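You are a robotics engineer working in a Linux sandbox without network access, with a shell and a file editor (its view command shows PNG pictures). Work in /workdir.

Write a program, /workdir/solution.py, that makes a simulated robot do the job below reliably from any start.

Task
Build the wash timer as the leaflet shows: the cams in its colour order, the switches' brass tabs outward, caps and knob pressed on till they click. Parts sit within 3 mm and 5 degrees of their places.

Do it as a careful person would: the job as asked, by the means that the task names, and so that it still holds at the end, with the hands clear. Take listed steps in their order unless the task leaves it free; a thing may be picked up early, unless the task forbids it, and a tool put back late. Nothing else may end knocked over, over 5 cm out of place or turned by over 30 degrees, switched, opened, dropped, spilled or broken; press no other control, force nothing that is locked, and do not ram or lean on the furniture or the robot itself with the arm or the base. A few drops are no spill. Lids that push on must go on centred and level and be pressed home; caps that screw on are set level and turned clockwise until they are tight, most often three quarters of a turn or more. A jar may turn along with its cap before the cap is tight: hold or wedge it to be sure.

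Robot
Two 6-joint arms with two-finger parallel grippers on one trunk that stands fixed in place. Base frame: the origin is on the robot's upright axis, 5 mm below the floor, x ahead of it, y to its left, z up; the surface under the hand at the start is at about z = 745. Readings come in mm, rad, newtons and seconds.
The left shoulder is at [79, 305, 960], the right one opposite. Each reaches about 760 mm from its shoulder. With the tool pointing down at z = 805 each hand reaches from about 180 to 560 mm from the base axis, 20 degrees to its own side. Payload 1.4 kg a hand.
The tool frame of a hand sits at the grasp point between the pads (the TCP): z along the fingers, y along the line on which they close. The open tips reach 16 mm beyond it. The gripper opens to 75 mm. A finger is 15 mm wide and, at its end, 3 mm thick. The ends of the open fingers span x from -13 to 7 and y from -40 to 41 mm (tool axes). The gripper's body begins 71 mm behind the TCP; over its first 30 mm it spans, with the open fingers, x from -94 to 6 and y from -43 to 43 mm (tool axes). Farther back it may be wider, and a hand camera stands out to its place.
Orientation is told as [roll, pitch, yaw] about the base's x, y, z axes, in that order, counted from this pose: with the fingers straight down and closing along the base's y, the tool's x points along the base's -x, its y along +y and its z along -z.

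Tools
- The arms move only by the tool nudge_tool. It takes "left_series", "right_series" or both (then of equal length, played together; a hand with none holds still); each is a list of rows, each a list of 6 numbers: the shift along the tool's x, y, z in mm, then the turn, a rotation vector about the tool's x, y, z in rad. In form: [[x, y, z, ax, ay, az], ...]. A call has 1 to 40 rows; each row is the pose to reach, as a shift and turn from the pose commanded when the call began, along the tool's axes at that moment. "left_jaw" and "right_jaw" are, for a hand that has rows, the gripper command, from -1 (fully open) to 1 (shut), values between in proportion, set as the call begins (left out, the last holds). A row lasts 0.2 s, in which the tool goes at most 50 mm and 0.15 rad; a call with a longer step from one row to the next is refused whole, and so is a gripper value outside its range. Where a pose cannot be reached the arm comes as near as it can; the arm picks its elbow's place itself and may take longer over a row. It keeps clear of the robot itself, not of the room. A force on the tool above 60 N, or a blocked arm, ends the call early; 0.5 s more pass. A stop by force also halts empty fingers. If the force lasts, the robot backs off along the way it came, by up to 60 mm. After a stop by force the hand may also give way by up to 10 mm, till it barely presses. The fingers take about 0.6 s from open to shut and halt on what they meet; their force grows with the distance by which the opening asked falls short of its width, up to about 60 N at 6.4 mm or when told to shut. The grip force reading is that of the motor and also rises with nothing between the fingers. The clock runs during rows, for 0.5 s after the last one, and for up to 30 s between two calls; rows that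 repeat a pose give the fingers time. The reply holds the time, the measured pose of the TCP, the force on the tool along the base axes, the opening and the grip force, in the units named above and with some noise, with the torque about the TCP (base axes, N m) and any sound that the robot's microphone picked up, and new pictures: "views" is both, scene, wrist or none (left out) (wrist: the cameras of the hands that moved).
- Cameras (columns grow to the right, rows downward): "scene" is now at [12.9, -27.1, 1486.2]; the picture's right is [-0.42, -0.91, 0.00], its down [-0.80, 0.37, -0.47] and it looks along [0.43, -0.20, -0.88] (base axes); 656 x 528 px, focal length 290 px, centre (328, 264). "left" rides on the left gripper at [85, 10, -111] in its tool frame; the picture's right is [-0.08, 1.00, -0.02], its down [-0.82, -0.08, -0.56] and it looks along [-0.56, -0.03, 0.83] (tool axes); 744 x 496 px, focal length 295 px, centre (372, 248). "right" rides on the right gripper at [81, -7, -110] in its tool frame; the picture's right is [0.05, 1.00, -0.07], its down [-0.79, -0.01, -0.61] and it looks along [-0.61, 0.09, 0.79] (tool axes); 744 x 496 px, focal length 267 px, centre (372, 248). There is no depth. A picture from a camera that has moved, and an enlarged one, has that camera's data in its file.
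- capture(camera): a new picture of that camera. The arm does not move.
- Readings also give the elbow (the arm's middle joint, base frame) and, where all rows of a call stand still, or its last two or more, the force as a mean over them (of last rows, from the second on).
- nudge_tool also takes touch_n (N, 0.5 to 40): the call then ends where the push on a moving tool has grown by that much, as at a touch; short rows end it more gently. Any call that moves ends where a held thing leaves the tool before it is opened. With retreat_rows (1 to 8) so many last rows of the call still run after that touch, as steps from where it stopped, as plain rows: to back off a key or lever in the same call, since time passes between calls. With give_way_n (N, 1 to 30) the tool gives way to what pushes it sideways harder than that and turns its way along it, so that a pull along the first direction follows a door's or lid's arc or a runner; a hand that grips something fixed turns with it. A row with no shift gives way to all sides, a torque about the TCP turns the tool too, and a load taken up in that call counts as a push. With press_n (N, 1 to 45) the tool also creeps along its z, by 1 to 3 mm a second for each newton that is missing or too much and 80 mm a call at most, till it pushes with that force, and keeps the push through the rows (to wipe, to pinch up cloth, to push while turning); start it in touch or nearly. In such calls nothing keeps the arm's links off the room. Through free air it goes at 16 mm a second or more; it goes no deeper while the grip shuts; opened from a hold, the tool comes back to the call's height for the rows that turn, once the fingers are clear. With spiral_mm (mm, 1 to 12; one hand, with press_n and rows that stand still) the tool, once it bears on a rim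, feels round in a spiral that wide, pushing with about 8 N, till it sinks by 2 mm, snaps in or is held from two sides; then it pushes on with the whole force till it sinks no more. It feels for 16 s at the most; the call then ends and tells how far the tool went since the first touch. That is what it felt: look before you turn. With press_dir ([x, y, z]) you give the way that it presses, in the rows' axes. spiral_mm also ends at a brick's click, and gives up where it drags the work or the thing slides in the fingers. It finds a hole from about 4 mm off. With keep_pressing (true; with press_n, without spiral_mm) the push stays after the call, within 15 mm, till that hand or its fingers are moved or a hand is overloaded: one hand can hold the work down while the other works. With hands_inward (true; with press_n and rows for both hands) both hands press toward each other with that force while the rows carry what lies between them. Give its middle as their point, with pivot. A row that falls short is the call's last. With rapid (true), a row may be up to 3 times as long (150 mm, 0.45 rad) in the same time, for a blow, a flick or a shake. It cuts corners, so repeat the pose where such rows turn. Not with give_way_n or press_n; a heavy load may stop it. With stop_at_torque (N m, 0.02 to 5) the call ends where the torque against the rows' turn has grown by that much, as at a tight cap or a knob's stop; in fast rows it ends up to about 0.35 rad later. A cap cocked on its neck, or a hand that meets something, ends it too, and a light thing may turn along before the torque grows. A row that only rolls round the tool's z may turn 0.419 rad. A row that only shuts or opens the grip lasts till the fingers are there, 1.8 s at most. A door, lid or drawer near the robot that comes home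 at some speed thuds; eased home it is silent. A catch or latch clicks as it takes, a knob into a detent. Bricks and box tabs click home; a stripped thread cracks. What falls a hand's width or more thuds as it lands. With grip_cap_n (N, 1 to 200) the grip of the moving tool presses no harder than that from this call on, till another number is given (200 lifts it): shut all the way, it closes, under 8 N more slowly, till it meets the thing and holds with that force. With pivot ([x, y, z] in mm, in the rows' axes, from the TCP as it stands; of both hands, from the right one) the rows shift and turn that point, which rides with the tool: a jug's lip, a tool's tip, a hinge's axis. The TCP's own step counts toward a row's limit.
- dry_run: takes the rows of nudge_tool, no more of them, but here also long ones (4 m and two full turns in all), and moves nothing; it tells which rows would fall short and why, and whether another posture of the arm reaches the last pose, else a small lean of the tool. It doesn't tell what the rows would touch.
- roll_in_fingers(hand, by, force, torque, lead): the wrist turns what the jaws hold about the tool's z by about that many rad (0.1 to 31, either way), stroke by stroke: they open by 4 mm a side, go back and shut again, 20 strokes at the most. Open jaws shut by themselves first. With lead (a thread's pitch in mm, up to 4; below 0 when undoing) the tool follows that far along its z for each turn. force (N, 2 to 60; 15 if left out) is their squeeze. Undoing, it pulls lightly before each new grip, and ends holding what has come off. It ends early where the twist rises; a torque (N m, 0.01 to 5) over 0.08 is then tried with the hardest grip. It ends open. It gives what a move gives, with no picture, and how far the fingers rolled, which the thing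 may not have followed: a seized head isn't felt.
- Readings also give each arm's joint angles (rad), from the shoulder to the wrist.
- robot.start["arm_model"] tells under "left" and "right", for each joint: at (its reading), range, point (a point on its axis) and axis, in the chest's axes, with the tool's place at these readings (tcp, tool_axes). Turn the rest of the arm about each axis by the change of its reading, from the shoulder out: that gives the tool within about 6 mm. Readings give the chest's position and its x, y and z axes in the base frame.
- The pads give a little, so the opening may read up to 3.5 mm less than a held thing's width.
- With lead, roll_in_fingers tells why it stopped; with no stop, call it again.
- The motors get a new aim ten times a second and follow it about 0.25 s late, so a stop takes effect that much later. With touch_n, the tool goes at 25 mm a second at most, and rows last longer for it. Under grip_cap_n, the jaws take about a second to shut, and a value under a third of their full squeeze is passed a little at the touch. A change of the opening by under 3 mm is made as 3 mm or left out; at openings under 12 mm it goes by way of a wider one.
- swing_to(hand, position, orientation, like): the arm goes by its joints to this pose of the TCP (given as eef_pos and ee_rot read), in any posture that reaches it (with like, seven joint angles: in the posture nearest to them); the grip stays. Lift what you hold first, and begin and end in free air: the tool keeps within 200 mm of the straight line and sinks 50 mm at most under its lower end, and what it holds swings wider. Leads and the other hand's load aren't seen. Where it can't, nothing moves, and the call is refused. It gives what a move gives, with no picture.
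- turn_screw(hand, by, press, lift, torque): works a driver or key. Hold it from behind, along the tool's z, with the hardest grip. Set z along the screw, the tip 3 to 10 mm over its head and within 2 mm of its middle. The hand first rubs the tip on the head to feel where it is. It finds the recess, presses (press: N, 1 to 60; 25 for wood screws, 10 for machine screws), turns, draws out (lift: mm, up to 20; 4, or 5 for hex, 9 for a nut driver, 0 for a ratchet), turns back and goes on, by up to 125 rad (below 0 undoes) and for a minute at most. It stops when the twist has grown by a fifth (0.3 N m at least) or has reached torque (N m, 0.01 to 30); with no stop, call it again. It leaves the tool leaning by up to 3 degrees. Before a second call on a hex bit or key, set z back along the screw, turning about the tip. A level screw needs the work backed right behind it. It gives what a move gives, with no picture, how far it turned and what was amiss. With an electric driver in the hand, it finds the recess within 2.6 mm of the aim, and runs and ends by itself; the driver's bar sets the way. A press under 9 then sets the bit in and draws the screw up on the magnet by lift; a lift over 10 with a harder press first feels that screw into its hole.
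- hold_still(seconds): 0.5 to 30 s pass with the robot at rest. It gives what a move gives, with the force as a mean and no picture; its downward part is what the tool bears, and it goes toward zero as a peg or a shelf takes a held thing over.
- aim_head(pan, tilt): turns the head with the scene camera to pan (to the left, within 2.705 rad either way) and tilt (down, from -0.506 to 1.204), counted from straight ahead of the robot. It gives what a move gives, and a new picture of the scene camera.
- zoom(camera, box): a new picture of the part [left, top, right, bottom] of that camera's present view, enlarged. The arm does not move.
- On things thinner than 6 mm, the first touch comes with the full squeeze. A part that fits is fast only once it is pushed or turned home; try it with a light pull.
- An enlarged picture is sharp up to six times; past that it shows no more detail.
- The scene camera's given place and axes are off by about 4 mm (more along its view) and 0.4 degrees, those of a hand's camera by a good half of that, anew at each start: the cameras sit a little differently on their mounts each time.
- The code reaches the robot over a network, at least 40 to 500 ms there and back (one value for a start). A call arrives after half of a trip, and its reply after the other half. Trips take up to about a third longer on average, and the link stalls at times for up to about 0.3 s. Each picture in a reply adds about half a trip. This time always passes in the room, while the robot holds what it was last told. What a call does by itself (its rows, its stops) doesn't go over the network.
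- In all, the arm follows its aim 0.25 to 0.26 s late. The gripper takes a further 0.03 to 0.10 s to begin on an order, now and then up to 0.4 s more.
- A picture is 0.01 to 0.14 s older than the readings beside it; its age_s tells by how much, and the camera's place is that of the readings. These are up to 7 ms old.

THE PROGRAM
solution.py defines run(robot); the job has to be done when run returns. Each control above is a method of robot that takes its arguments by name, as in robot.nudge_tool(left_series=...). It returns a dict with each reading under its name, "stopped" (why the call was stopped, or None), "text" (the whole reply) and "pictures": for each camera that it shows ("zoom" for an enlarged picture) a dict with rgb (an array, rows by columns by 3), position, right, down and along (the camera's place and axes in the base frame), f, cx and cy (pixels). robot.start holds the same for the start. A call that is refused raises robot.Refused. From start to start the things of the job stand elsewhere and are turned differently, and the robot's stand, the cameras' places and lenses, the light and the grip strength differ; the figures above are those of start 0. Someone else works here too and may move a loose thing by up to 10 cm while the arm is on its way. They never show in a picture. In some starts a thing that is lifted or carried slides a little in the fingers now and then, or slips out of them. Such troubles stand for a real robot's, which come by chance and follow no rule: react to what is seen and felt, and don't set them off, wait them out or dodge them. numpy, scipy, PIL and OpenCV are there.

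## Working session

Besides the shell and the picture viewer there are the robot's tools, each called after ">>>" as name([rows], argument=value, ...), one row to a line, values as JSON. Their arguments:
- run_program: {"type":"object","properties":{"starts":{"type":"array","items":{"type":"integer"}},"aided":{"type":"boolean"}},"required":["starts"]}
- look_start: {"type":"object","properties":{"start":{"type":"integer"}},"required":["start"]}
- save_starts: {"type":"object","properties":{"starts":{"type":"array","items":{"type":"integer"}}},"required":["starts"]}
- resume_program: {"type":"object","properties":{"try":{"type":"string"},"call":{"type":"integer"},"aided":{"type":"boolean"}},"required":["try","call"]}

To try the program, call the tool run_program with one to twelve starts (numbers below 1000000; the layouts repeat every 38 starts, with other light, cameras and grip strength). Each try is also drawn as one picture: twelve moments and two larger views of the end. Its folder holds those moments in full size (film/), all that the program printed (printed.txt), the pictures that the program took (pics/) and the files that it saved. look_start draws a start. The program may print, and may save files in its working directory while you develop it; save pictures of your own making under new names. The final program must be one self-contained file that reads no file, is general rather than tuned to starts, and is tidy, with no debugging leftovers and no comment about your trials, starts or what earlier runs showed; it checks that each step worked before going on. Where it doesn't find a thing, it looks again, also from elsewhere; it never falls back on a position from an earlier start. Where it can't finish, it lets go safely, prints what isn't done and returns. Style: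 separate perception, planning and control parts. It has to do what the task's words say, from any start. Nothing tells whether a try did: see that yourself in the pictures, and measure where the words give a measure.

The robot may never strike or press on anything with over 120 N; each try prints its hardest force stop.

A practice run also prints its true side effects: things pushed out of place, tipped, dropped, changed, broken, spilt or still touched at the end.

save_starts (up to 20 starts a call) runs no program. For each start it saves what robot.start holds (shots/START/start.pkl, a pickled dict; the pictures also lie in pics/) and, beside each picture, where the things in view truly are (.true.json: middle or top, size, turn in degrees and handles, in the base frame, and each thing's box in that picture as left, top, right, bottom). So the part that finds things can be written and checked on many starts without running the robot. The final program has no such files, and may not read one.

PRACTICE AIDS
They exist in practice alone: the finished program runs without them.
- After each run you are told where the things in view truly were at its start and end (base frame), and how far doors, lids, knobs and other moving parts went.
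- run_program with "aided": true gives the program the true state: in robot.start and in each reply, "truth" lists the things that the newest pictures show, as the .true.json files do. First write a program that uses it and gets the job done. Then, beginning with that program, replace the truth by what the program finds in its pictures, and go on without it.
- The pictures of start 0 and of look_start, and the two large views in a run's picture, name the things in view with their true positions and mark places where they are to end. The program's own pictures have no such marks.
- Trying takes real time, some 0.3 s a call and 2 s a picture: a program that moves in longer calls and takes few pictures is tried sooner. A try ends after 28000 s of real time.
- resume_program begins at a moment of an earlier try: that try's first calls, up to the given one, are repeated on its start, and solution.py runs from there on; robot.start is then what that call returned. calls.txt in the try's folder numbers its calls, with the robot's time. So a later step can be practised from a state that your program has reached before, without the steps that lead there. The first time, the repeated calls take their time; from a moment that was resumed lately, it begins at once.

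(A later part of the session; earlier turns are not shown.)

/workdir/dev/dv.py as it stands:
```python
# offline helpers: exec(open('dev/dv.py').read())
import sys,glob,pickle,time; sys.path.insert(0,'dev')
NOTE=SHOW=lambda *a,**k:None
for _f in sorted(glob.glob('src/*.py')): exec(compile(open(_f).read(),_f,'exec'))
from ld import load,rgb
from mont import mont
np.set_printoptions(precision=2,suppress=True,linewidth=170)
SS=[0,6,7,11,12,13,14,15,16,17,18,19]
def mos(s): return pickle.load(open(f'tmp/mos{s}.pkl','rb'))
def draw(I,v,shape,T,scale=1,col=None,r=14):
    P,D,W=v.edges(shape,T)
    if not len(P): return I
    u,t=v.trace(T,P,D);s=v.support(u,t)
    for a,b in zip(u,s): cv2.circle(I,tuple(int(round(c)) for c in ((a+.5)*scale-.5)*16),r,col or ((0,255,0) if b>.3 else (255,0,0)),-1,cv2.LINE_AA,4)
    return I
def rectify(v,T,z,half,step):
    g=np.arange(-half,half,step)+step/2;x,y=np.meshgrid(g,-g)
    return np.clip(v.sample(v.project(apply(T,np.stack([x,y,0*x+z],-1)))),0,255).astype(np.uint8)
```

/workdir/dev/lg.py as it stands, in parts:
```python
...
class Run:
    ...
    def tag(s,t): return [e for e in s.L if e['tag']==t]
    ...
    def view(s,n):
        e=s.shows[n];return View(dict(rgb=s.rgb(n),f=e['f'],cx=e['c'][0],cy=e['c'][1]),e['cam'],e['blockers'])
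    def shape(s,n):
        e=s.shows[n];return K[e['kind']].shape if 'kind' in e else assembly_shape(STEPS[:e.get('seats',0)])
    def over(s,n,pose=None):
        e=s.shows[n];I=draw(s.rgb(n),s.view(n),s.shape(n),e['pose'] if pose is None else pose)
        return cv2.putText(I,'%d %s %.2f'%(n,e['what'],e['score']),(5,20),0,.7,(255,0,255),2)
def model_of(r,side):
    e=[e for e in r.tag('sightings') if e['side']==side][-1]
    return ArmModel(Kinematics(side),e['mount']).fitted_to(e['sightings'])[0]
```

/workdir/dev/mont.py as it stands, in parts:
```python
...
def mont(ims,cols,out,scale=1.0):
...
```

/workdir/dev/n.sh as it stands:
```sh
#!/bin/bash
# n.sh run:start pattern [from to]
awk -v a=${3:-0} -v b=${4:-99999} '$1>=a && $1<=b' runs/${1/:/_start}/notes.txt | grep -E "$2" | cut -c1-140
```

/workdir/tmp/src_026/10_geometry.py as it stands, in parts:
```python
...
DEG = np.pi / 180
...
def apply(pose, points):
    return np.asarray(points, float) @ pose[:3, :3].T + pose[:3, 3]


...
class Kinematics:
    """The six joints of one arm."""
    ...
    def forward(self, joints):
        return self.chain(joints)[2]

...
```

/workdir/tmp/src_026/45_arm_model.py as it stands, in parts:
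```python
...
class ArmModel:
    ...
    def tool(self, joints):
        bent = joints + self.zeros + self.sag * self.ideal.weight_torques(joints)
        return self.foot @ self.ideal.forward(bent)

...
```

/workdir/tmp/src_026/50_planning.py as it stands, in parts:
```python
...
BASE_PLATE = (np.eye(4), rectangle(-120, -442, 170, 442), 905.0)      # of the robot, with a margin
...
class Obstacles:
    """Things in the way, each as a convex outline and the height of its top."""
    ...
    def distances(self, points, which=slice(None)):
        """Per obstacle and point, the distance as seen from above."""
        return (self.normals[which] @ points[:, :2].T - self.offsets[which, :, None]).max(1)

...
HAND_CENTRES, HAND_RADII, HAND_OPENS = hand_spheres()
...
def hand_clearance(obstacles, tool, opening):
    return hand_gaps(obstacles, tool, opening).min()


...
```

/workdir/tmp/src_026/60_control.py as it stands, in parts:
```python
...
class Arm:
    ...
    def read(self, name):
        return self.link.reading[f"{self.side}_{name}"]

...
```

```bash
cd /workdir && grep -l "robot's body" runs/*/notes.txt; grep -h "out of reach, app" runs/*/notes.txt | cut -c1-220; cat > tmp/x1.py <<'EOF'
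exec(open('dev/lg.py').read())
np.set_printoptions(precision=1,suppress=True,linewidth=200)
import sys
for name in sys.argv[1:]:
    r=Run(name);prev=None
    for e in r.tag('call'):
        rep=e['reply']
        ks=[k for k in rep if 'out of reach' in k]
        if ks:
            side=ks[0].split()[0]
            print(name,e['n'],rep[ks[0]][:150])
            for t,x in (('from',prev),('to',rep)):
                q=np.delete(x[side+'_joint angles'],2);T=Kinematics(side).forward(q)
                print('  ',t,q/DEG,T[:3,3],'cam',apply(T,[95,0,-117]),'wrist',apply(T,[-44,0,-185]),'elbow',x[side+'_elbow'])
        if 'left_elbow' in rep: prev=rep
EOF
python3 tmp/x1.py 026:39 026:21 026:59; sed -n '/^class Kinematics/,$p' src/10_geometry.py
```

```text
runs/011_start12/notes.txt
runs/025_start21/notes.txt
runs/026_start21/notes.txt
runs/026_start39/notes.txt
runs/026_start59/notes.txt
162 TEXT left hand out of reach, approached as far as the arm can: row 3 (row 3: the arm would meet the robot's body; short by 7.0 mm and 0.0 rad)
186 TEXT left hand out of reach, approached as far as the arm can: row 2 (row 2: the arm would meet the robot's body; short by 3.0 mm and 0.0 rad)
210 TEXT left hand out of reach, approached as far as the arm can: row 2 (row 2: the arm would meet the robot's body; short by 5.0 mm and 0.0 rad)
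198 TEXT right hand out of reach, approached as far as the arm can: row 7 (row 7: joint 5 at its end (1 is at the shoulder); short by 5.0 mm and 0.07 rad)
288 TEXT right hand out of reach, approached as far as the arm can: row 6 (row 6: the arm would meet the robot's body; short by 4.0 mm and 0.0 rad)
379 TEXT right hand out of reach, approached as far as the arm can: row 5 (row 5: the arm would meet the robot's body; short by 7.0 mm and 0.0 rad)
34 TEXT left hand out of reach, approached as far as the arm can: row 4 (row 4: the arm would meet the robot's body; short by 10.0 mm and 0.035 rad)
55 TEXT left hand out of reach, approached as far as the arm can: row 4 (row 4: the arm would meet the robot's body; short by 14.0 mm and 0.035 rad)
76 TEXT left hand out of reach, approached as far as the arm can: row 4 (row 4: the arm would meet the robot's body; short by 14.0 mm and 0.035 rad)
97 TEXT left hand out of reach, approached as far as the arm can: row 4 (row 4: the arm would meet the robot's body; short by 14.0 mm and 0.035 rad)
90 TEXT right hand out of reach, approached as far as the arm can: row 21 (row 21: the arm would meet the robot's body; short by 11.0 mm and 0.07 rad)
363 TEXT right hand out of reach, approached as far as the arm can: row 6 (row 6: the arm would meet the robot's body; short by 8.0 mm and 0.0 rad)
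026:39 34 row 4 (row 4: the arm would meet the robot's body; short by 10.0 mm and 0.035 rad)
   from [ 89.4   3.1 102.9  48.  103.   26.7] [ 82.  -56.1 980.4] cam [  12.8   65.2 1037. ] wrist [  59.1  -10.8 1163.6] elbow [59.9, 266.1, 1223.9]
   to [ 91.9  12.4  91.4  53.7 106.7  36.2] [ 69.9 -88.9 981.9] cam [ -13.8   21.5 1041.1] wrist [  43.   -50.  1166.1] elbow [56.8, 223.9, 1218.0]
026:39 55 row 4 (row 4: the arm would meet the robot's body; short by 14.0 mm and 0.035 rad)
   from [ 91.4   2.6 103.   46.7 103.3  25.8] [ 70.9 -61.  984.5] cam [   6.8   64.9 1037.2] wrist [  48.2   -9.7 1166.3] elbow [59.0, 268.1, 1224.1]
   to [ 93.4  11.1  92.3  52.3 106.5  34.6] [ 60.3 -89.7 986.4] cam [ -18.    26.2 1042.5] wrist [  34.2  -45.3 1169.4] elbow [56.0, 229.0, 1218.9]
026:39 76 row 4 (row 4: the arm would meet the robot's body; short by 14.0 mm and 0.035 rad)
   from [ 91.2   2.7 102.9  46.7 102.8  26. ] [ 70.3 -61.6 984.4] cam [   6.5   64.1 1037.5] wrist [  49.3  -10.3 1166.3] elbow [59.1, 267.9, 1223.9]
   to [ 93.3  11.   92.5  52.  106.3  34.6] [ 60.3 -90.1 986.4] cam [ -17.7   26.  1042.4] wrist [  35.   -45.  1169.4] elbow [55.8, 229.9, 1219.1]
026:39 97 row 4 (row 4: the arm would meet the robot's body; short by 14.0 mm and 0.035 rad)
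   from [ 90.9   2.7 102.9  45.9 102.9  25.4] [ 72.8 -64.5 985.5] cam [   9.1   62.  1036.7] wrist [  50.8  -11.  1166.6] elbow [59.0, 267.0, 1224.1]
   to [ 92.9  11.   92.3  51.7 106.1  34.2] [ 62.7 -92.  987.7] cam [ -15.3   24.5 1042.9] wrist [  37.4  -45.6 1170.4] elbow [56.1, 230.1, 1219.0]
026:21 379 row 5 (row 5: the arm would meet the robot's body; short by 7.0 mm and 0.0 rad)
   from [  69.2   55.2   56.8   69.7   81.8 -107. ] [251.5 153.9 829.9] cam [362.1 144.8 932. ] wrist [ 234.5  152.3 1019.3] elbow [144.0, -78.9, 1111.0]
   to [  69.    56.8   60.4   63.7   81.7 -107.3] [254.1 156.3 801.3] cam [364.4 145.9 903.6] wrist [236.6 152.1 990.6] elbow [145.9, -74.9, 1103.8]
026:59 90 row 21 (row 21: the arm would meet the robot's body; short by 11.0 mm and 0.07 rad)
   from [-19.5 -14.6 132.8  60.2  79.  101.3] [ 285.1 -301.1  923.9] cam [ 322.3 -240.9 1056.9] wrist [ 246.6 -369.8 1096.9] elbow [16.0, -284.0, 1215.0]
   to [ 98.   -9.8 117.1  78.5 116.4 103.7] [ 65.9 -84.4 962.8] cam [ -71.6  -74.5 1023.8] wrist [  21.1  -82.3 1147.6] elbow [63.1, -324.0, 1220.0]
026:59 363 row 6 (row 6: the arm would meet the robot's body; short by 8.0 mm and 0.0 rad)
   from [  69.2   54.5   58.4   68.8   81.9 -106.5] [250.7 150.9 828.5] cam [361.1 141.1 930.7] wrist [ 233.6  150.  1017.9] elbow [144.0, -81.0, 1112.9]
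   to [  68.8   56.9   62.8   61.3   81.7 -107. ] [254.4 152.7 790.1] cam [364.6 141.7 892.3] wrist [237.  149.1 979.5] elbow [146.9, -75.0, 1104.1]
class Kinematics:
    """The six joints of one arm."""

    LOW = np.array([-2.583, -1.536, 0.035, -1.536, 0.035, -2.059])
    HIGH = np.array([3.019, 2.059, 3.054, 1.536, 3.107, 2.059])
    UPPER_ARM, WRIST, SHOULDER_OFFSET = 264.0, 74.0, 20.0
    FOREARM = np.array([-60.0, 0.0, 245.0])
    ELBOW_OFFSET, LEAST_ELBOW = np.arctan2(60, 245), 0.58
    TOOL = np.array([44.0, 0.0, 166.3])

    def __init__(self, side):
        self.sign = 1 if side == "right" else -1
        self.shoulder = SHOULDERS[side]

    def chain(self, joints):
        """A point on each joint's axis, the axes, and the pose of the tool."""
        rotation = rot_z(self.sign * joints[0])
        point = self.shoulder + rotation[:, 0] * self.SHOULDER_OFFSET
        points, axes = [self.shoulder], [UP * self.sign]
        for angle, link in zip(joints[1:4], (UP * self.UPPER_ARM, self.FOREARM, UP * self.WRIST)):
            points.append(point)
            axes.append(rotation[:, 1])
            rotation = rotation @ rot_y(angle)
            point = point + rotation @ link
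        rotation = rotation @ rot_x(self.sign * (joints[4] - np.pi / 2))
        points += [point, point]
        axes += [self.sign * rotation[:, 0], self.sign * rotation[:, 2]]
        rotation = rotation @ rot_z(self.sign * joints[5])
        return np.array(points), np.array(axes), make_pose(rotation, point + rotation @ self.TOOL)

    def forward(self, joints):
        return self.chain(joints)[2]

    def jacobian(self, joints, point):
        """Shift of a point (given in the tool frame) and turn of the tool, per joint angle."""
        points, axes, tool = self.chain(joints)
        return np.c_[np.cross(axes, apply(tool, point) - points), axes].T

    def weight_torques(self, joints):
        """Roughly what the arm's own weight puts on each joint, in N m."""
        points, axes, tool = self.chain(joints)
        centres = np.vstack([(points[1:5] + points[2:6]) / 2, points[5] + 75 * tool[:3, 2]])
        weights = np.array([14.4, 9.6, 4.6, 3.9, 6.9]) * np.triu(np.ones((6, 5)), -1)
        levers = (weights @ centres - weights.sum(1)[:, None] * points) / 1000
        return levers[:, 0] * axes[:, 1] - levers[:, 1] * axes[:, 0]

    def inverse(self, pose):
        """Joint angles for a pose of the tool; the arm falls short where that is too far off."""
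        wrist = pose[:3, 3] - pose[:3, :3] @ self.TOOL - self.shoulder
        swing = np.arctan2(wrist[1], wrist[0])
        rest = rot_z(-swing) @ pose[:3, :3]
        pitch = np.arctan2(rest[0, 2], rest[2, 2]) % (2 * np.pi)
        rest = rot_y(-pitch) @ rest
        side = np.arctan2(-rest[1, 2], rest[2, 2])
        rest = rot_x(-side) @ rest
        out = np.hypot(*wrist[:2]) - self.SHOULDER_OFFSET - self.WRIST * np.sin(pitch)
        up = wrist[2] - self.WRIST * np.cos(pitch)
        upper, fore = self.UPPER_ARM, length(self.FOREARM)
        reach = upper**2 + fore**2 + 2 * upper * fore * np.cos(self.LEAST_ELBOW - self.ELBOW_OFFSET)
        out = min(out, np.sqrt(max(reach - up**2, 0)))
        bend = np.arccos(np.clip((out**2 + up**2 - upper**2 - fore**2) / (2 * upper * fore), -1, 1))
        lift = np.arctan2(out, up) - np.arctan2(fore * np.sin(bend), upper + fore * np.cos(bend))
        elbow = bend + self.ELBOW_OFFSET
        return np.array([self.sign * swing, lift, elbow, pitch - lift - elbow,
                         self.sign * side + np.pi / 2, self.sign * yaw_of(rest)])

    def margin(self, joints):
        """How far the joints are from their stops."""
        return min((joints - self.LOW).min(), (self.HIGH - joints).min())

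    def clipped(self, joints, margin=2.5 * DEG):
        return np.clip(joints, self.LOW + margin, self.HIGH - margin)
```

View /workdir/runs/026_start39/film.png

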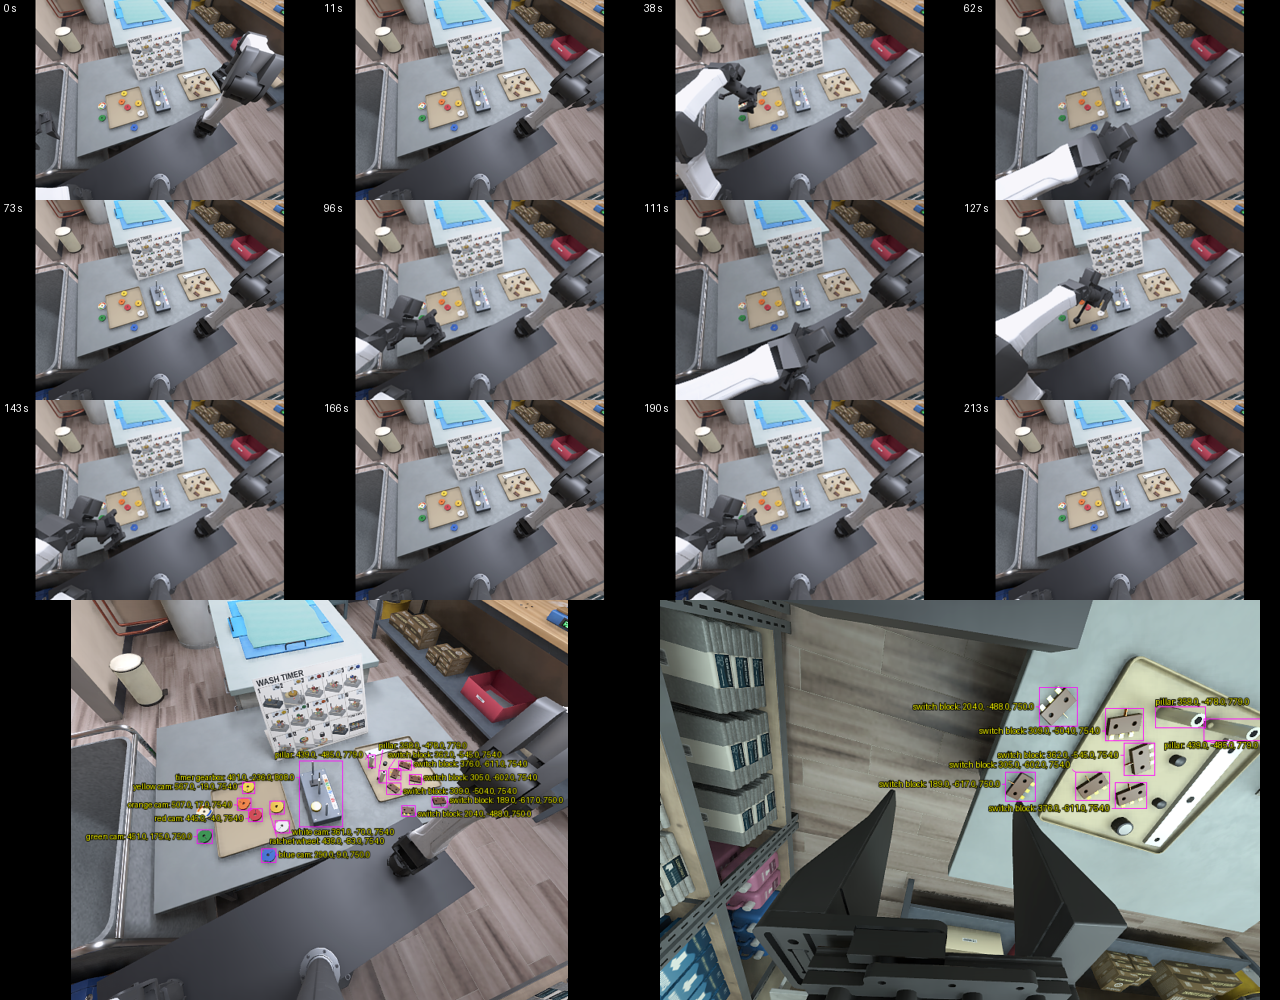

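```bash
cd /workdir && cat > tmp/x2.py <<'EOF'
exec(open('dev/lg.py').read())
np.set_printoptions(precision=1,suppress=True,linewidth=200)
import sys
for name in sys.argv[1:]:
    r=Run(name);prev=None
    for e in r.tag('call'):
        rep=e['reply']
        ks=[k for k in rep if 'out of reach' in k]
        if ks and 'body' in rep[ks[0]]:
            side=ks[0].split()[0]
            q=np.delete(rep[side+'_joint angles'],2);T=Kinematics(side).forward(q)
            P=apply(T,HAND_CENTRES+HAND_OPENS*rep[side+'_gripper_width'])
            o=Obstacles([BASE_PLATE]);ap=np.maximum(o.distances(P)[0],P[:,2]-905)-HAND_RADII
            k=ap.argmin()
            print(name,e['n'],side,T[:3,3],'q',q/DEG,'gap',ap.min().round(1),'sphere',HAND_CENTRES[k],P[k],'open',rep[side+'_gripper_width'])
            try:
                m=model_of(r,side);T2=m.tool(q);print('    true tool',T2[:3,3],'gap',hand_clearance(o,T2,rep[side+'_gripper_width']))
            except Exception as x: print(x)
EOF
python3 tmp/x2.py 026:21 026:59 025:21 011:12; dev/n.sh 026:21 "move |trouble|seen |down|search|survey" 225 720 | cut -c1-200
```

```text
026:21 379 right [254.1 156.3 801.3] q [  69.    56.8   60.4   63.7   81.7 -107.3] gap -4.7 sphere [-88.  60. -80.] [174.3  99.  891.3] open 62.3
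    true tool [255.  149.6 793.6] gap 1.685317949140483
026:59 90 right [ 65.9 -84.4 962.8] q [ 98.   -9.8 117.1  78.5 116.4 103.7] gap 41.9 sphere [ 3. -3. 16.] [  67.4 -125.1  946.9] open 75.1
    true tool [ 74.8 -96.2 949.2] gap 20.0
026:59 363 right [254.4 152.7 790.1] q [  68.8   56.9   62.8   61.3   81.7 -107. ] gap -4.8 sphere [-88.  60. -80.] [174.2  96.2 880.3] open 62.3
    true tool [263.  147.6 775.7] gap 10.305523106269192
025:21 288 right [254.5 154.8 799.3] q [  68.9   56.6   61.2   63.1   81.8 -107.1] gap -4.7 sphere [-88.  60. -80.] [174.3  98.  889.3] open 62.3
    true tool [255.9 148.9 791. ] gap 2.0819883279779674
011:12 162 left [ 256.1 -161.9  780. ] q [64.7 63.3 52.8 59.8 96.8 65.7] gap -32.6 sphere [ 111.   20. -115.] [ 130.  -143.   878.4] open 31.6
    true tool [ 258.8 -167.5  775.3] gap -41.97582578533479
011:12 186 left [ 254.2 -157.8  776.1] q [64.7 63.2 54.  59.5 96.7 65.2] gap -35.5 sphere [ 111.   20. -115.] [ 128.9 -138.9  875.5] open 31.6
    true tool [ 257.  -163.3  771.4] gap -45.28609660557322
011:12 210 left [ 257.5 -161.4  780.8] q [64.5 64.  51.3 61.2 96.8 65.9] gap -31.1 sphere [ 111.   20. -115.] [ 131.7 -144.   879.9] open 31.6
    true tool [ 260.2 -167.1  776.2] gap -40.713070520327506
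231 move kind=white cam side=right cost=2.33 tilt=0.00 stop=True
234 seen d=[1.48 -0.17 2.97 0.22 0.01 -0.02]
237 down miss=[1.59 -0.36 1.82 -0.06 -0.15 -0.10]
246 down miss=[0.57 -1.43 -1.62 -0.25 0.09 -0.37]
248 move kind=white cam side=right cost=0.05 tilt=0.00 stop=False
251 seen d=[-2.47 -0.44 2.24 0.31 -0.09 -0.51]
253 trouble what=the white cam is not where it was
269 survey g=0.95 n=14 of=16 trays=[304.6 -508.7 -12.7 412.2 23.5 -12.7] low=[(0.91, 'knob')]
286 survey g=0.96 n=14 of=16 trays=[304.6 -508.7 -12.7 412.2 23.5 -12.7] low=[(0.91, 'knob')]
300 survey g=0.93 n=14 of=16 trays=[304.6 -508.7 -12.7 412.2 23.5 -12.7] low=[(0.91, 'knob')]
303   (search pic 170 score 0.00)
303 search at=[143.0 -528.2] missing=[] low=[(0.91, 'knob', [204.0, -580.0, 744.0]), (0.93, 'green cam', [508.0, -26.0, 744.0])]
303 move kind=white cam side=right cost=0.81 tilt=10.00 stop=False
305 seen d=[0.50 -0.18 2.79 0.31 -0.05 0.18]
308 down miss=[2.33 -0.32 1.54 -0.01 0.11 -0.22]
331 move kind=switch side=right cost=2.10 tilt=10.00 stop=True
334 seen d=[-0.20 -2.05 0.88 0.14 0.73 -0.23]
338 down miss=[0.40 0.51 1.54 0.12 0.15 0.22]
347 down miss=[-0.55 -0.83 -1.20 -0.03 0.12 0.04]
349 move kind=switch side=right cost=0.06 tilt=0.00 stop=False
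352 seen d=[-0.15 -0.40 2.81 0.40 0.23 1.27]
356 down miss=[1.42 -1.19 1.16 -0.09 -0.02 -0.18]
375 move kind=blue cam side=right cost=0.96 tilt=10.00 stop=False
378 seen d=[-0.39 0.55 3.69 0.50 0.09 0.14]
379 trouble what=the right arm stopped short: row 5 (row 5: the arm would meet the robot's body; short by 7.0 mm and 0.0 rad)
398 survey g=0.96 n=12 of=14 trays=[305.1 -508.9 -12.7 411.3 21.8 -11.7] low=[(0.92, 'knob')]
414 survey g=0.96 n=12 of=14 trays=[305.1 -508.9 -12.7 411.3 21.8 -11.7] low=[(0.92, 'knob')]
428 survey g=0.95 n=12 of=14 trays=[305.1 -508.9 -12.7 411.3 21.8 -11.7] low=[(0.92, 'knob')]
431   (search pic 243 score 0.00)
431 search at=[143.0 -528.2] missing=[] low=[(0.92, 'knob', [205.0, -579.0, 744.0]), (0.92, 'switch', [252.0, -600.0, 744.0])]
431 move kind=blue cam side=right cost=1.76 tilt=10.00 stop=False
434 seen d=[0.57 -0.46 3.31 0.31 -0.04 0.07]
437 down miss=[1.17 0.68 1.50 0.17 -0.14 -0.19]
458 move kind=switch side=right cost=0.03 drag=[0.00 13.0 8.00]
461 seen d=[-0.05 -1.50 -0.21 -0.06 -0.32 0.28]
485 survey g=0.95 n=11 of=13 trays=[305.1 -508.9 -12.7 411.3 21.8 -11.7] low=[(0.91, 'knob')]
501 survey g=0.96 n=11 of=13 trays=[305.1 -508.9 -12.7 411.3 21.8 -11.7] low=[(0.91, 'knob')]
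515 survey g=0.95 n=11 of=13 trays=[305.1 -508.9 -12.7 411.3 21.8 -11.7] low=[(0.91, 'knob')]
518   (search pic 300 score 0.00)
518 search at=[143.0 -528.2] missing=['cap'] low=[(0.63, 'cap', [96.0, -520.0, 740.0]), (0.91, 'knob', [205.0, -580.0, 744.0])]
520   (search pic 301 score 0.00)
520 search at=[260.0 -346.5] missing=['cap'] low=[(0.63, 'cap', [96.0, -520.0, 740.0]), (0.91, 'knob', [205.0, -580.0, 744.0])]
522   (search pic 302 score 0.00)
522 search at=[260.0 -133.5] missing=['cap'] low=[(0.63, 'cap', [96.0, -520.0, 740.0]), (0.91, 'knob', [205.0, -580.0, 744.0])]
524   (search pic 303 score 0.00)
524 search at=[367.3 -557.8] missing=['cap'] low=[(0.63, 'cap', [96.0, -520.0, 740.0]), (0.91, 'knob', [205.0, -580.0, 744.0])]
527   (search pic 304 score 0.00)
527 search at=[143.0 528.2] missing=['cap'] low=[(0.63, 'cap', [96.0, -520.0, 740.0]), (0.91, 'knob', [205.0, -580.0, 744.0])]
529   (search pic 305 score 0.00)
529 search at=[260.0 346.5] missing=['cap'] low=[(0.63, 'cap', [96.0, -520.0, 740.0]), (0.91, 'knob', [205.0, -580.0, 744.0])]
531   (search pic 306 score 0.00)
531 search at=[260.0 133.5] missing=['cap'] low=[(0.63, 'cap', [96.0, -520.0, 740.0]), (0.91, 'knob', [205.0, -580.0, 744.0])]
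533   (search pic 307 score 0.00)
533 search at=[367.3 557.8] missing=['cap'] low=[(0.63, 'cap', [96.0, -520.0, 740.0]), (0.91, 'knob', [205.0, -580.0, 744.0])]
534 move kind=switch side=right cost=0.06 tilt=0.00 stop=False
536 seen d=[0.20 -2.27 1.70 -0.05 0.09 -0.17]
539 down miss=[1.50 1.00 1.40 -0.02 0.28 0.23]
558 move kind=yellow cam side=right cost=0.25 tilt=0.00 stop=False
561 seen d=[0.45 -0.68 1.63 0.09 -0.12 0.14]
564 down miss=[0.73 1.41 1.78 0.27 -0.03 0.11]
583 move kind=switch side=right cost=1.00 drag=[0.00 13.0 8.00]
586 trouble what=the switch is not where it was
602 survey g=0.94 n=9 of=11 trays=[305.1 -508.9 -12.7 410.2 21.6 -11.7] low=[(0.91, 'knob')]
619 survey g=0.95 n=9 of=11 trays=[305.1 -508.9 -12.7 410.2 21.6 -11.7] low=[(0.91, 'knob')]
633 survey g=0.95 n=9 of=11 trays=[305.1 -508.9 -12.7 410.2 21.6 -11.7] low=[(0.91, 'knob')]
636   (search pic 373 score 0.00)
636 search at=[143.0 -528.2] missing=[] low=[(0.91, 'knob', [204.0, -579.0, 744.0]), (0.92, 'green cam', [506.0, -27.0, 744.0])]
636 move kind=switch side=right cost=1.00 drag=[0.00 13.0 8.00]
638 trouble what=the switch is not where it was
656 survey g=0.94 n=9 of=11 trays=[305.1 -508.9 -12.7 410.2 21.6 -11.7] low=[(0.91, 'knob')]
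672 survey g=0.95 n=9 of=11 trays=[305.1 -508.9 -12.7 410.2 21.6 -11.7] low=[(0.91, 'knob')]
686 survey g=0.95 n=9 of=11 trays=[305.1 -508.9 -12.7 410.2 21.6 -11.7] low=[(0.91, 'knob')]
689   (search pic 417 score 0.00)
689 search at=[143.0 -528.2] missing=[] low=[(0.91, 'knob', [204.0, -579.0, 744.0]), (0.93, 'switch', [129.0, -449.0, 740.0])]
689 move kind=switch side=right cost=1.00 drag=[0.00 13.0 8.00]
691 trouble what=the switch is not where it was
709 survey g=0.93 n=9 of=11 trays=[305.1 -508.9 -12.7 410.2 21.6 -11.7] low=[(0.91, 'knob')]
```

```bash
cd /workdir && dev/n.sh 026:21 "." 583 590 | cut -c1-200; dev/n.sh 026:21 "move |trouble|seen |down|lying|pressed" 636 1321 | cut -c1-150 | head -70; dev/n.sh 026:21 "." 250 254; cat dev/cr.py
```

```text
583   (seated pic 329 score 1.00)
583 seated kind=yellow cam score=1.00 at=[-0.37 0.14 -0.07 -0.02 -0.18 -1.02]
583 move kind=switch side=right cost=1.00 drag=[0.00 13.0 8.00]
586   (lying pic 330 score 0.33)
586 trouble what=the switch is not where it was
636 move kind=switch side=right cost=1.00 drag=[0.00 13.0 8.00]
638   (lying pic 374 score 0.36)
638 trouble what=the switch is not where it was
689 move kind=switch side=right cost=1.00 drag=[0.00 13.0 8.00]
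691   (lying pic 418 score 0.33)
691 trouble what=the switch is not where it was
742 move kind=switch side=right cost=1.00 drag=[0.00 13.0 8.00]
744   (lying pic 462 score 1.00)
744 seen d=[0.89 -2.74 -0.00 0.00 0.00 -1.65]
746   (lying pic 463 score 1.00)
750 pressed miss=[-0.26 1.75 -3.60 0.31 0.07 0.15]
802 move kind=switch side=right cost=0.08 tilt=0.00 stop=False
804   (lying pic 507 score 0.99)
804 seen d=[-0.47 -2.80 0.25 -0.25 0.12 -0.41]
806   (lying pic 508 score 1.00)
807 down miss=[-0.80 0.56 2.29 -0.34 0.10 0.30]
826 move kind=green cam side=right cost=1.58 tilt=0.00 stop=False
831   (lying pic 519 score 0.99)
831 seen d=[2.03 -0.94 3.53 0.19 -0.47 -0.07]
833   (lying pic 520 score 1.00)
835 down miss=[-1.03 -2.94 2.10 -0.48 0.59 -0.28]
858 move kind=switch side=right cost=2.02 drag=[0.00 -13.0 8.00]
861   (lying pic 532 score 0.95)
861 seen d=[0.26 -1.54 1.14 0.31 0.22 -0.14]
863   (lying pic 533 score 0.97)
866 pressed miss=[0.38 1.19 -3.92 0.19 -0.04 0.17]
934 move kind=switch side=right cost=1.50 drag=[0.00 -13.0 8.00]
936   (lying pic 584 score 0.97)
936 seen d=[-0.43 -1.15 -0.13 0.12 0.11 0.31]
938   (lying pic 585 score 0.98)
941 pressed miss=[-0.70 2.65 -0.97 0.70 -0.10 0.08]
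992 move kind=switch side=right cost=0.10 tilt=10.00 stop=False
994   (lying pic 629 score 1.00)
994 seen d=[-0.18 -2.58 1.02 -0.24 0.24 0.10]
996   (lying pic 630 score 1.00)
998 down miss=[0.46 -0.28 0.91 0.08 -0.14 0.04]
1021 move kind=orange cam side=left cost=2.06 tilt=10.00 stop=True
1024   (lying pic 641 score 0.99)
1024 seen d=[0.33 -2.02 0.99 -0.01 0.21 0.36]
1028   (lying pic 643 score 1.00)
1031 down miss=[0.22 1.22 2.41 0.00 -0.08 0.24]
1040 down miss=[0.15 0.23 -0.02 -0.13 -0.07 0.01]
1044 move kind=orange cam side=right cost=0.02 tilt=10.00 stop=False
1046   (lying pic 647 score 0.98)
1046 seen d=[1.94 1.21 1.59 0.31 0.05 -0.13]
1048   (lying pic 648 score 1.00)
1050 down miss=[1.20 -0.31 1.54 -0.02 -0.14 -0.14]
1075 move kind=pillar side=right cost=0.02 tilt=10.00 stop=False
1078   (lying pic 661 score 0.87)
1078 seen d=[-0.96 -1.11 0.16 0.12 -0.04 0.59]
1080   (lying pic 662 score 0.86)
1082 down miss=[-1.66 0.74 -0.56 0.14 0.21 -0.12]
1111 move kind=pillar side=right cost=0.76 tilt=0.00 stop=False
1113   (lying pic 677 score 0.95)
1113 seen d=[0.61 -1.67 0.19 -0.05 -0.14 0.31]
1115   (lying pic 678 score 1.00)
1116 down miss=[-0.22 0.24 1.49 0.09 -0.13 -0.04]
1143 move kind=bridge side=right cost=0.76 tilt=0.00 stop=False
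1146   (lying pic 692 score 0.90)
1146 seen d=[0.89 -2.71 -1.41 -0.44 0.38 -0.13]
1148   (lying pic 693 score 0.87)
1149 down miss=[-0.83 -0.59 -0.15 0.07 0.21 -0.35]
1172 move kind=cap side=right cost=0.02 tilt=10.00 stop=False
1175   (lying pic 705 score 1.00)
1175 seen d=[-0.65 -1.64 0.29 -0.20 -0.15 -0.64]
1177   (lying pic 706 score 1.00)
1178 down miss=[-1.48 0.07 -0.93 -0.00 0.29 -0.24]
1207 move kind=cap side=right cost=0.18 tilt=10.00 stop=False
1210   (lying pic 717 score 0.98)
1210 seen d=[-0.45 -2.09 0.22 -0.18 0.04 -0.32]
251   (lying pic 126 score 0.97)
251 seen d=[-2.47 -0.44 2.24 0.31 -0.09 -0.51]
253   (lying pic 127 score 0.17)
253 trouble what=the white cam is not where it was
exec(open('dev/lg.py').read())
# cr.py cols run:start pics : crops round the fitted part
ims=[]
for a in sys.argv[2:]:
    if ':' in a: R=Run(a);continue
    n=int(a);e=R.shows[n];v=R.view(n);u=v.project(surroundings(K[e['kind']],e['pose'],3));c=(u.min(0)+u.max(0))/2;h=(u.max(0)-u.min(0)).max()/2;s=190/h
    I=cv2.resize(R.rgb(n),None,fx=s,fy=s,interpolation=cv2.INTER_CUBIC);I=(255*(I/255)**.6).astype(np.uint8);I=draw(I,v,R.shape(n),e['pose'],s,r=14)
    ims.append(cv2.putText(cv2.getRectSubPix(I,(380,380),tuple(c*s)),'%d %s %.2f'%(n,e['what'],e['score']),(5,20),0,.6,(255,0,255),2))
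mont(ims,int(sys.argv[1]),'tmp/m.png',1)
```

```bash
cd /workdir && cat > tmp/x3.py <<'EOF'
exec(open('dev/lg.py').read())
R=Run('026:21')
ims=[]
for n in (330,374,462,126,127):
    e=R.shows[n];I=R.over(n);I=draw(I,R.view(n),R.shape(n),e['guess']);ims.append(cv2.resize(I,(600,400)))
mont(ims,2,'tmp/m.png',1)
EOF
python3 tmp/x3.py; cat src/30_vision.py; sed -n '/^def settle/,$p' src/40_finding.py | head -150
```

```text
# ==================================================================================================
# PERCEPTION: fitting shapes to the edges in a picture
# ==================================================================================================

def camera_pose(picture):
    left, _, right = np.linalg.svd(np.stack([picture[k] for k in ("right", "down", "along")], 1))
    return make_pose(left @ right, picture["position"])


def edge_field(image):
    """Per pixel the doubled direction of the gradient, of length 1 at a clear edge."""
    gx, gy = cv2.Sobel(image, -1, 1, 0, scale=1 / 8), cv2.Sobel(image, -1, 0, 1, scale=1 / 8)
    xx, yy, xy = (cv2.transform(a * b, np.ones((1, 3))) for a, b in ((gx, gx), (gy, gy), (gx, gy)))
    grain = 12 + 4 * min(float(np.median((xx + yy)[::5, ::5])), 15)
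    return np.dstack([xx - yy, 2 * xy]) / (xx + yy + grain)[..., None]


def doubled(directions):
    """What edge_field holds on edges that run in these directions."""
    x, y = directions[..., 0], directions[..., 1]
    return np.stack([y * y - x * x, -2 * x * y], -1)


class Camera:
    def __init__(self, pose, focal, centre, size):
        self.pose, self.focal = pose, float(focal)
        self.centre, self.size = np.asarray(centre, float), np.asarray(size)

    @property
    def eye(self):
        return self.pose[:3, 3]

    def depth(self, points):
        return (points - self.eye) @ self.pose[:3, 2]

    def project(self, points):
        local = (np.asarray(points, float) - self.eye) @ self.pose[:3, :3]
        return self.centre - 0.5 + self.focal * local[..., :2] / np.maximum(local[..., 2:], 1)

    def inside(self, pixels, border=3):
        return ((pixels >= border) & (pixels <= self.size - 1 - border)).all(-1)

    def box_round(self, points, most=6.0):
        """The part of the picture to enlarge so that it shows these points."""
        pixels = np.clip(self.project(points), 0, self.size)
        low, high = pixels.min(0), pixels.max(0)
        half = self.size / 2 * np.clip(((high - low) / self.size).max(), 1 / most, 1)
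        middle = np.clip((low + high) / 2, half, self.size - half)
        return np.r_[middle - half, middle + half]


class View(Camera):
    """A picture with its camera, and the convex solids that hide things in it."""

    def __init__(self, picture, pose=None, blockers=()):
        rgb = np.asarray(picture["rgb"])
        super().__init__(camera_pose(picture) if pose is None else pose, picture["f"],
                         (picture["cx"], picture["cy"]), rgb.shape[1::-1])
        self.image = cv2.GaussianBlur(rgb.astype(np.float32), (0, 0), 0.7)
        self.blockers = list(blockers)
        self._fields = {}

    def field(self, blur):
        if blur not in self._fields:
            self._fields[blur] = (cv2.GaussianBlur(self.field(0), (0, 0), blur) if blur
                                  else edge_field(self.image))
        return self._fields[blur]

    def sample(self, pixels, image=None):
        grid = pixels.reshape(-1, pixels.shape[-2], 2).astype(np.float32)
        values = cv2.remap(self.image if image is None else image, grid, None, cv2.INTER_LINEAR,
                           borderMode=cv2.BORDER_REPLICATE)
        return values.reshape(*pixels.shape[:-1], -1)

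    def sees(self, points):
        seen = self.inside(self.project(points)) & (self.depth(points) > 75)
        for planes in self.blockers:
            seen &= ~hidden_by(planes, points, self.eye)
        return seen

    def colour(self, points):
        return np.median(self.sample(self.project(points)), 0)

    def edges(self, shape, pose):
        """The edges of a shape that show in this view, in the shape's own frame."""
        points, directions, weights = visible_edges(shape, apply(invert(pose), self.eye))
        seen = self.sees(apply(pose, points))
        return points[seen], directions[seen], weights[seen]

    def trace(self, pose, points, directions):
        """Where edges lie in the picture and which way they run there."""
        pixels = self.project(apply(pose, points))
        return pixels, unit(self.project(apply(pose, points + 0.1 * directions)) - pixels)

    def support(self, pixels, tangents, blur=1.0):
        """How well the picture agrees with edges at these pixels, from -1 to 1."""
        return (self.sample(pixels, self.field(blur)) * doubled(tangents)).sum(-1)

    def edges_near(self, pixels, tangents, normals, reach):
        """Offset and quality of the three best edges within reach of each pixel."""
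        step, gap = (0.5, 2) if reach < 8 else (1.0, 1)
        offsets = np.arange(-reach - 1, reach + 1.01, step)
        across = pixels[:, None] + normals[:, None] * offsets[:, None]
        profile = sum(self.sample(across + tangents[:, None] * k) for k in (-1, 0, 1)) / 3
        slope = length(profile[:, gap:] - profile[:, :-gap])
        offsets = ((offsets[gap:] + offsets[:-gap]) / 2)[1:-1]
        before, here, after = slope[:, :-2], slope[:, 1:-1], slope[:, 2:]
        peaks = np.where((here >= before) & (here > after), here, 0)
        offsets = offsets + step / 2 * (before - after) / np.minimum(before - 2 * here + after, -1e-6)
        best = np.argsort(-peaks, axis=1)[:, :3]
        offsets, peaks = (np.take_along_axis(values, best, 1) for values in (offsets, peaks))
        offsets = offsets.clip(-reach - 1, reach + 1)
        agreement = self.support(pixels[:, None] + normals[:, None] * offsets[..., None],
                                 tangents[:, None])
        quality = peaks / (peaks + 10) * np.sqrt(peaks / (peaks[:, :1] + 1e-6))
        return offsets, quality * np.clip(agreement * 4 - 0.3, 0, 1)


@dataclass
class Match:
    """A pose that was fitted, and the share of the shape's edges that were found there."""

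    pose: np.ndarray
    score: float


def fit(view, shape, guess, freedom, reaches=(8, 5, 3, 2, 2), axes=np.eye(3), expected=None):
    """Draws a shape onto the edges near it.

    freedom tells how far it may shift along and turn about the given axes, from the pose in which
    it is expected, or else from the guess.
    """
    expected = guess if expected is None else expected
    frame = np.kron(np.eye(2), axes)
    prior = frame @ np.diag(1 / np.square(freedom)) @ frame.T
    pose = guess
    for reach in reaches:
        points, directions, weights = view.edges(shape, pose)
        if len(points) < 10:
            return Match(guess, 0.0)
        pixels, tangents = view.trace(pose, points, directions)
        normals = tangents[:, ::-1] * [1, -1]
        offsets, quality = view.edges_near(pixels, tangents, normals, reach)
        for scale in reach / np.array([2, 3, 4]):
            placed = apply(pose, points)
            misses = offsets - ((view.project(placed) - pixels) * normals).sum(1)[:, None]
            trust = quality / (1 + (misses / scale) ** 2) ** 2
            best = np.arange(len(points)), trust.argmax(1)
            misses, trust = misses[best], trust[best] * weights / (2 * scale) ** 2
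            local = (placed - view.eye) @ view.pose[:3, :3]
            pull = np.c_[normals, -(normals * local[:, :2]).sum(1) / local[:, 2]]
            pull = pull * view.focal / local[:, 2:] @ view.pose[:3, :3].T
            jacobian = np.c_[pull, np.cross(placed - pose[:3, 3], pull)]
            stiffness = jacobian.T @ (jacobian * trust[:, None]) + prior
            step = np.linalg.solve(
                stiffness, jacobian.T @ (trust * misses) - prior @ difference(pose, expected))
            pose = make_pose(from_rotvec(step[3:]) @ pose[:3, :3], pose[:3, 3] + step[:3])
    tolerance = max(1.0, 0.3 * view.focal / view.depth(pose[:3, 3]))
    found = (np.abs(misses) < tolerance) & (trust > 0)
    return Match(pose, found @ weights / weights.sum())


def slide(view, shape, guess, reach, turns=(0.0,), keep=1, blur=2.0):
    """The likeliest poses of a shape within reach (mm) of a guess, across the line of sight."""
    scale = view.depth(guess[:3, 3]) / view.focal
    count = min(int(reach / scale / blur), 40)
    steps = np.arange(-count, count + 1) * blur
    shifts = np.stack(np.meshgrid(steps, steps), -1).reshape(-1, 2)
    results = []
    for turn in turns:
        pose = guess @ level_pose(0, 0, 0, turn)
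        points, directions, _ = view.edges(shape, pose)
        if len(points) >= 10:
            every = 1 + len(points) // 300
            pixels, tangents = view.trace(pose, points[::every], directions[::every])
            scores = view.support(pixels + shifts[:, None], tangents, blur).mean(1)
            shift = view.pose[:3, :2] @ shifts[scores.argmax()] * scale
            results.append(Match(shifted(pose, shift), scores.max()))
    return [match.pose for match in ranked(results)[:keep]] or [guess]


def ranked(matches):
    return sorted(matches, key=lambda match: -match.score)


class Plan:
    """A view redrawn as if seen squarely onto a plane, to search it for flat outlines."""

    def __init__(self, view, plane, size, step, blur=1.0):
        """The plane is a pose: the plan runs from its origin along its x and y."""
        self.plane, self.step = plane, step
        grid = np.stack(np.meshgrid(*(np.arange(0, extent, step) for extent in size)), -1)
        pixels = view.project(apply(plane, at_height(grid, 0)))
        self.image = view.sample(pixels)
        self.shown = view.inside(pixels)
        edges = cv2.GaussianBlur(edge_field(self.image) * self.shown[..., None], (0, 0), blur)
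        self.padded = [fft.next_fast_len(extent + int(30 / step)) for extent in self.shown.shape]
        self.spectrum = fft.fft2(edges[..., 0] + 1j * edges[..., 1], self.padded)

    def scores(self, points, directions, yaw):
        """How well an outline, turned by yaw, agrees with the plan at each place."""
        rotation = rot_z(yaw)[:2, :2]
        columns, rows = np.rint(points @ rotation.T / self.step).astype(int).T
        stencil = np.zeros(self.padded, np.complex64)
        np.add.at(stencil, (rows % self.padded[0], columns % self.padded[1]),
                  doubled(directions @ rotation.T) @ [1, 1j] / len(points))
        scores = fft.ifft2(self.spectrum * np.conj(fft.fft2(stencil))).real
        return scores[:self.shown.shape[0], :self.shown.shape[1]]

    def search(self, points, directions, yaws, count, apart):
        """The best few places of an outline, at least apart (mm) from each other."""
        best, best_yaw = np.full(self.shown.shape, -1.0), np.zeros(self.shown.shape)
        for yaw in yaws:
            scores = self.scores(points, directions, yaw)
            best_yaw[scores > best] = yaw
            best = np.maximum(best, scores)
        matches = []
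        for _ in range(count):
            _, score, _, (column, row) = cv2.minMaxLoc(best)
            spot = level_pose(column * self.step, row * self.step, 0, best_yaw[row, column])
            matches.append(Match(self.plane @ spot, score))
            cv2.circle(best, (column, row), int(apart / self.step), -1, -1)
        return matches
def settle(view, kind, pose, freedom):
    """Fits a part whose middle is known to a millimetre or two, in whatever turn."""
    def fitted(guess):
        return fit(view, kind.shape, guess, freedom, narrowing(view, pose, 2))

    if kind is SWITCH:
        return ranked(fitted(pose @ level_pose(0, 0, 0, turn)) for turn in (0, np.pi))[0]
    if kind.period <= np.pi:
        return fitted(pose)
    match = fitted(best_turn(view, kind, fitted(best_turn(view, kind, pose)).pose))
    if kind is RATCHET:
        match.pose = max((match.pose @ level_pose(0, 0, 0, tooth * 12 * DEG) for tooth in range(30)),
                         key=lambda each: flat_contrast(view, each))
    return match


def track(view, shape, guess, reach, freedom, axes=np.eye(3), turns=(0.0,), depths=(0.0,)):
    """Fits a thing within reach of a guess; from several starts, as like edges are easily mistaken."""
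    sight = unit(guess[:3, 3] - view.eye)
    blur = round(max(2, max(0.5, reach / 30) * view.focal / view.depth(guess[:3, 3])))
    starts = [guess] + [pose for depth in depths for pose in
                        slide(view, shape, shifted(guess, depth * sight), reach, turns, 3, blur)]
    best = ranked(fit(view, shape, start, freedom, narrowing(view, start, error), axes)
                  for start in starts for error in (1.5, 5))[0]
    for _ in range(2):
        again, slid = (fit(view, shape, start, freedom, (6, 4, 3, 2, 2, 2), axes, guess)
                       for start in (best.pose, *slide(view, shape, best.pose, 4)))
        best = max((best, again, slid), key=lambda match: match.score + 0.02 * (match is again))
    return best


def colour_penalty(view, part, white):
    """What to take off a match's score because its colour is wrong."""
    kind = part.kind
    if kind in (CAP, KNOB):
        radius = kind.shape[0].outline.max()
        body, ground = (view.colour(ring(part.pose, r, kind.height - 4)) / white
                        for r in (radius - 1.5, radius + 6))
        return 0.3 * colour_mismatch(body + 0.2, "white") + 0.3 * (body.sum() > 0.9 * ground.sum())
    face = view.colour(ring(part.pose, 12 if kind is not SWITCH else 7, PLATE)) / white
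    for colour, cam in CAMS.items():
        if kind is cam:
            return 0.4 * colour_mismatch(face, colour)
    if kind is RATCHET:
        return 0.3 * max(0, colour_mismatch(face, "yellow") - 0.3)
    return 0.0


def footprint(kind, pose):
    """The convex outline of a thing as seen from above."""
    corners = np.vstack([at_height(prism.outline, z) for prism in kind.shape
                         for z in (prism.z0, prism.z1)])
    return outline_of(apply(pose, corners))


def distance_to(outline, points):
    """Distance of points from a convex outline, below zero inside; a little short at corners."""
    sides = unit(np.roll(outline, -1, 0) - outline)
    normals = sides[:, ::-1] * [1, -1]
    normals *= np.sign(((outline - outline.mean(0)) * normals).sum(1))[:, None]
    return (np.asarray(points)[..., :2] @ normals.T - (outline * normals).sum(1)).max(-1)


def find_parts(view, wanted, area, table, white, taken):
    """What looks like loose parts in an area. wanted counts the kinds; taken holds outlines to skip."""
    plans, spots, found = {}, {}, []
    for kind, count in wanted.items():
        if kind.height not in plans:
            plans[kind.height] = plan_of(view, area, table + 2 + kind.height, 1.0)
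        family = "cams" if kind in CAMS.values() else kind
        if family not in spots:
            tries = 12 if family in ("cams", RATCHET) else 40 if kind is CAP else 2 * count + 6
            spots[family] = plans[kind.height].search(*search_pattern(kind), tries, 12)
        for spot in spots[family]:
            if all(distance_to(outline, spot.pose[:3, 3]) > 0 for outline in taken):
                match = settle(view, kind, raised(spot.pose, -kind.height), LYING)
                part = Part(kind, match.pose)
                part.score = match.score - colour_penalty(view, part, white)
                found.append(part)
    return found


def best_parts(found, wanted):
    """The best matches that do not overlap, up to the wanted number of each kind."""
    parts = []
    for part in ranked(found):
        room = sum(other.kind is part.kind for other in parts) < wanted[part.kind]
        if part.score > 0.55 and room and all(
                distance_to(footprint(other.kind, other.pose), part.place) > 3 for other in parts):
            parts.append(part)
    return parts


def find_near(view, part, reach):
    """A lying part within reach of where it is thought to be."""
    kind, matches = part.kind, [Match(part.pose, 0.0)]
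    half = length(footprint(kind, np.eye(4))).max() + reach + 3
    area = part.place[:2] + np.array([[-half], [half]])
    plan = plan_of(view, area, part.place[2] + kind.height, 0.7, 1.3)
    turns = yaw_of(part.pose) + (np.arange(-20, 21, 2) * DEG if kind.period else np.zeros(1))
    for spot in plan.search(*face_edges(kind.shape, kind.height), turns, 4, 4):
        if length(spot.pose[:2, 3] - part.place[:2]) < reach:
            matches.append(settle(view, kind, raised(spot.pose, -kind.height),
                                  [5, 5, 5, 0.01, 0.01, 0.1]))
    return ranked(matches)[0].pose


def find_trays(view, table, facing):
    """Poses of the trays, which lie about square to the table and have a bright rim."""
    def brightness(pose):
        lines = at_height([RIM.points * scale for scale in (0.98, 1, 1.02)], 0)
        inner, rim, outer = view.sample(view.project(apply(pose, lines))) @ [2, 0, -1]
        return np.tanh((rim - np.maximum(inner, outer)) / 20).sum()

    plan = plan_of(view, WORK_AREA, table + TRAY_RIM, 2.0, 1.5)
    spots = plan.search(RIM.points, RIM.directions, facing + np.arange(-44, 45) * DEG, 2, 200)
    shifts = [level_pose(x, y, 0) for x in range(-16, 17) for y in range(-16, 17)]
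    return [raised(max((spot.pose @ shift for shift in shifts), key=brightness), -TRAY_RIM)
            for spot in spots if spot.score > 0.45]


def find_leaflet(view, table):
    """The pose of the leaflet, which leans on the table and faces the robot."""
    points, directions = (at_height(values[::4], 0) for values in face_edges(LEAFLET, 0))
    feet = np.stack(np.meshgrid(np.arange(420, 1000, 7), np.arange(-700, 700, 6)), -1)
    feet = at_height(feet.reshape(-1, 2), table + 4)
    guesses = []
    for facing in np.arange(-60, 61, 3) * DEG:
        rotation = rot_z(facing - np.pi / 2) @ rot_x(LEAFLET_LEAN)
        spots = feet[np.abs(np.arctan2(feet[:, 1], feet[:, 0]) - facing) < 30 * DEG]
        pixels = view.project(spots[:, None] + points @ rotation.T)
        _, tangents = view.trace(make_pose(rotation, spots.mean(0)), points, directions)
        scores = (view.support(pixels, tangents, 3.0) * view.inside(pixels)).mean(1)
        guesses.append(Match(make_pose(rotation, spots[scores.argmax()]), scores.max()))
    return ranked(fit(view, LEAFLET, guess.pose, [20, 20, 10, 0.05, 0.05, 0.1], (10, 8, 5, 3, 2))
                  for guess in ranked(guesses)[:4])[0]


def name_colours(samples):
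    """Gives each of six white-balanced samples one of the cams' colours."""
    costs = np.array([[colour_mismatch(rgb, colour) ** 2 for colour in CAMS] for rgb in samples])
    rows, columns = linear_sum_assignment(costs)
    return [list(CAMS)[k] for k in columns] if costs[rows, columns].max() < 0.5 else None


def read_leaflet(view, leaflet):
    """The cams' colours from the bottom up, as steps 3 to 8 call for them."""
    samples = []
    for step in range(3, 9):
        left, bottom, right, top = leaflet_panel(step)
```

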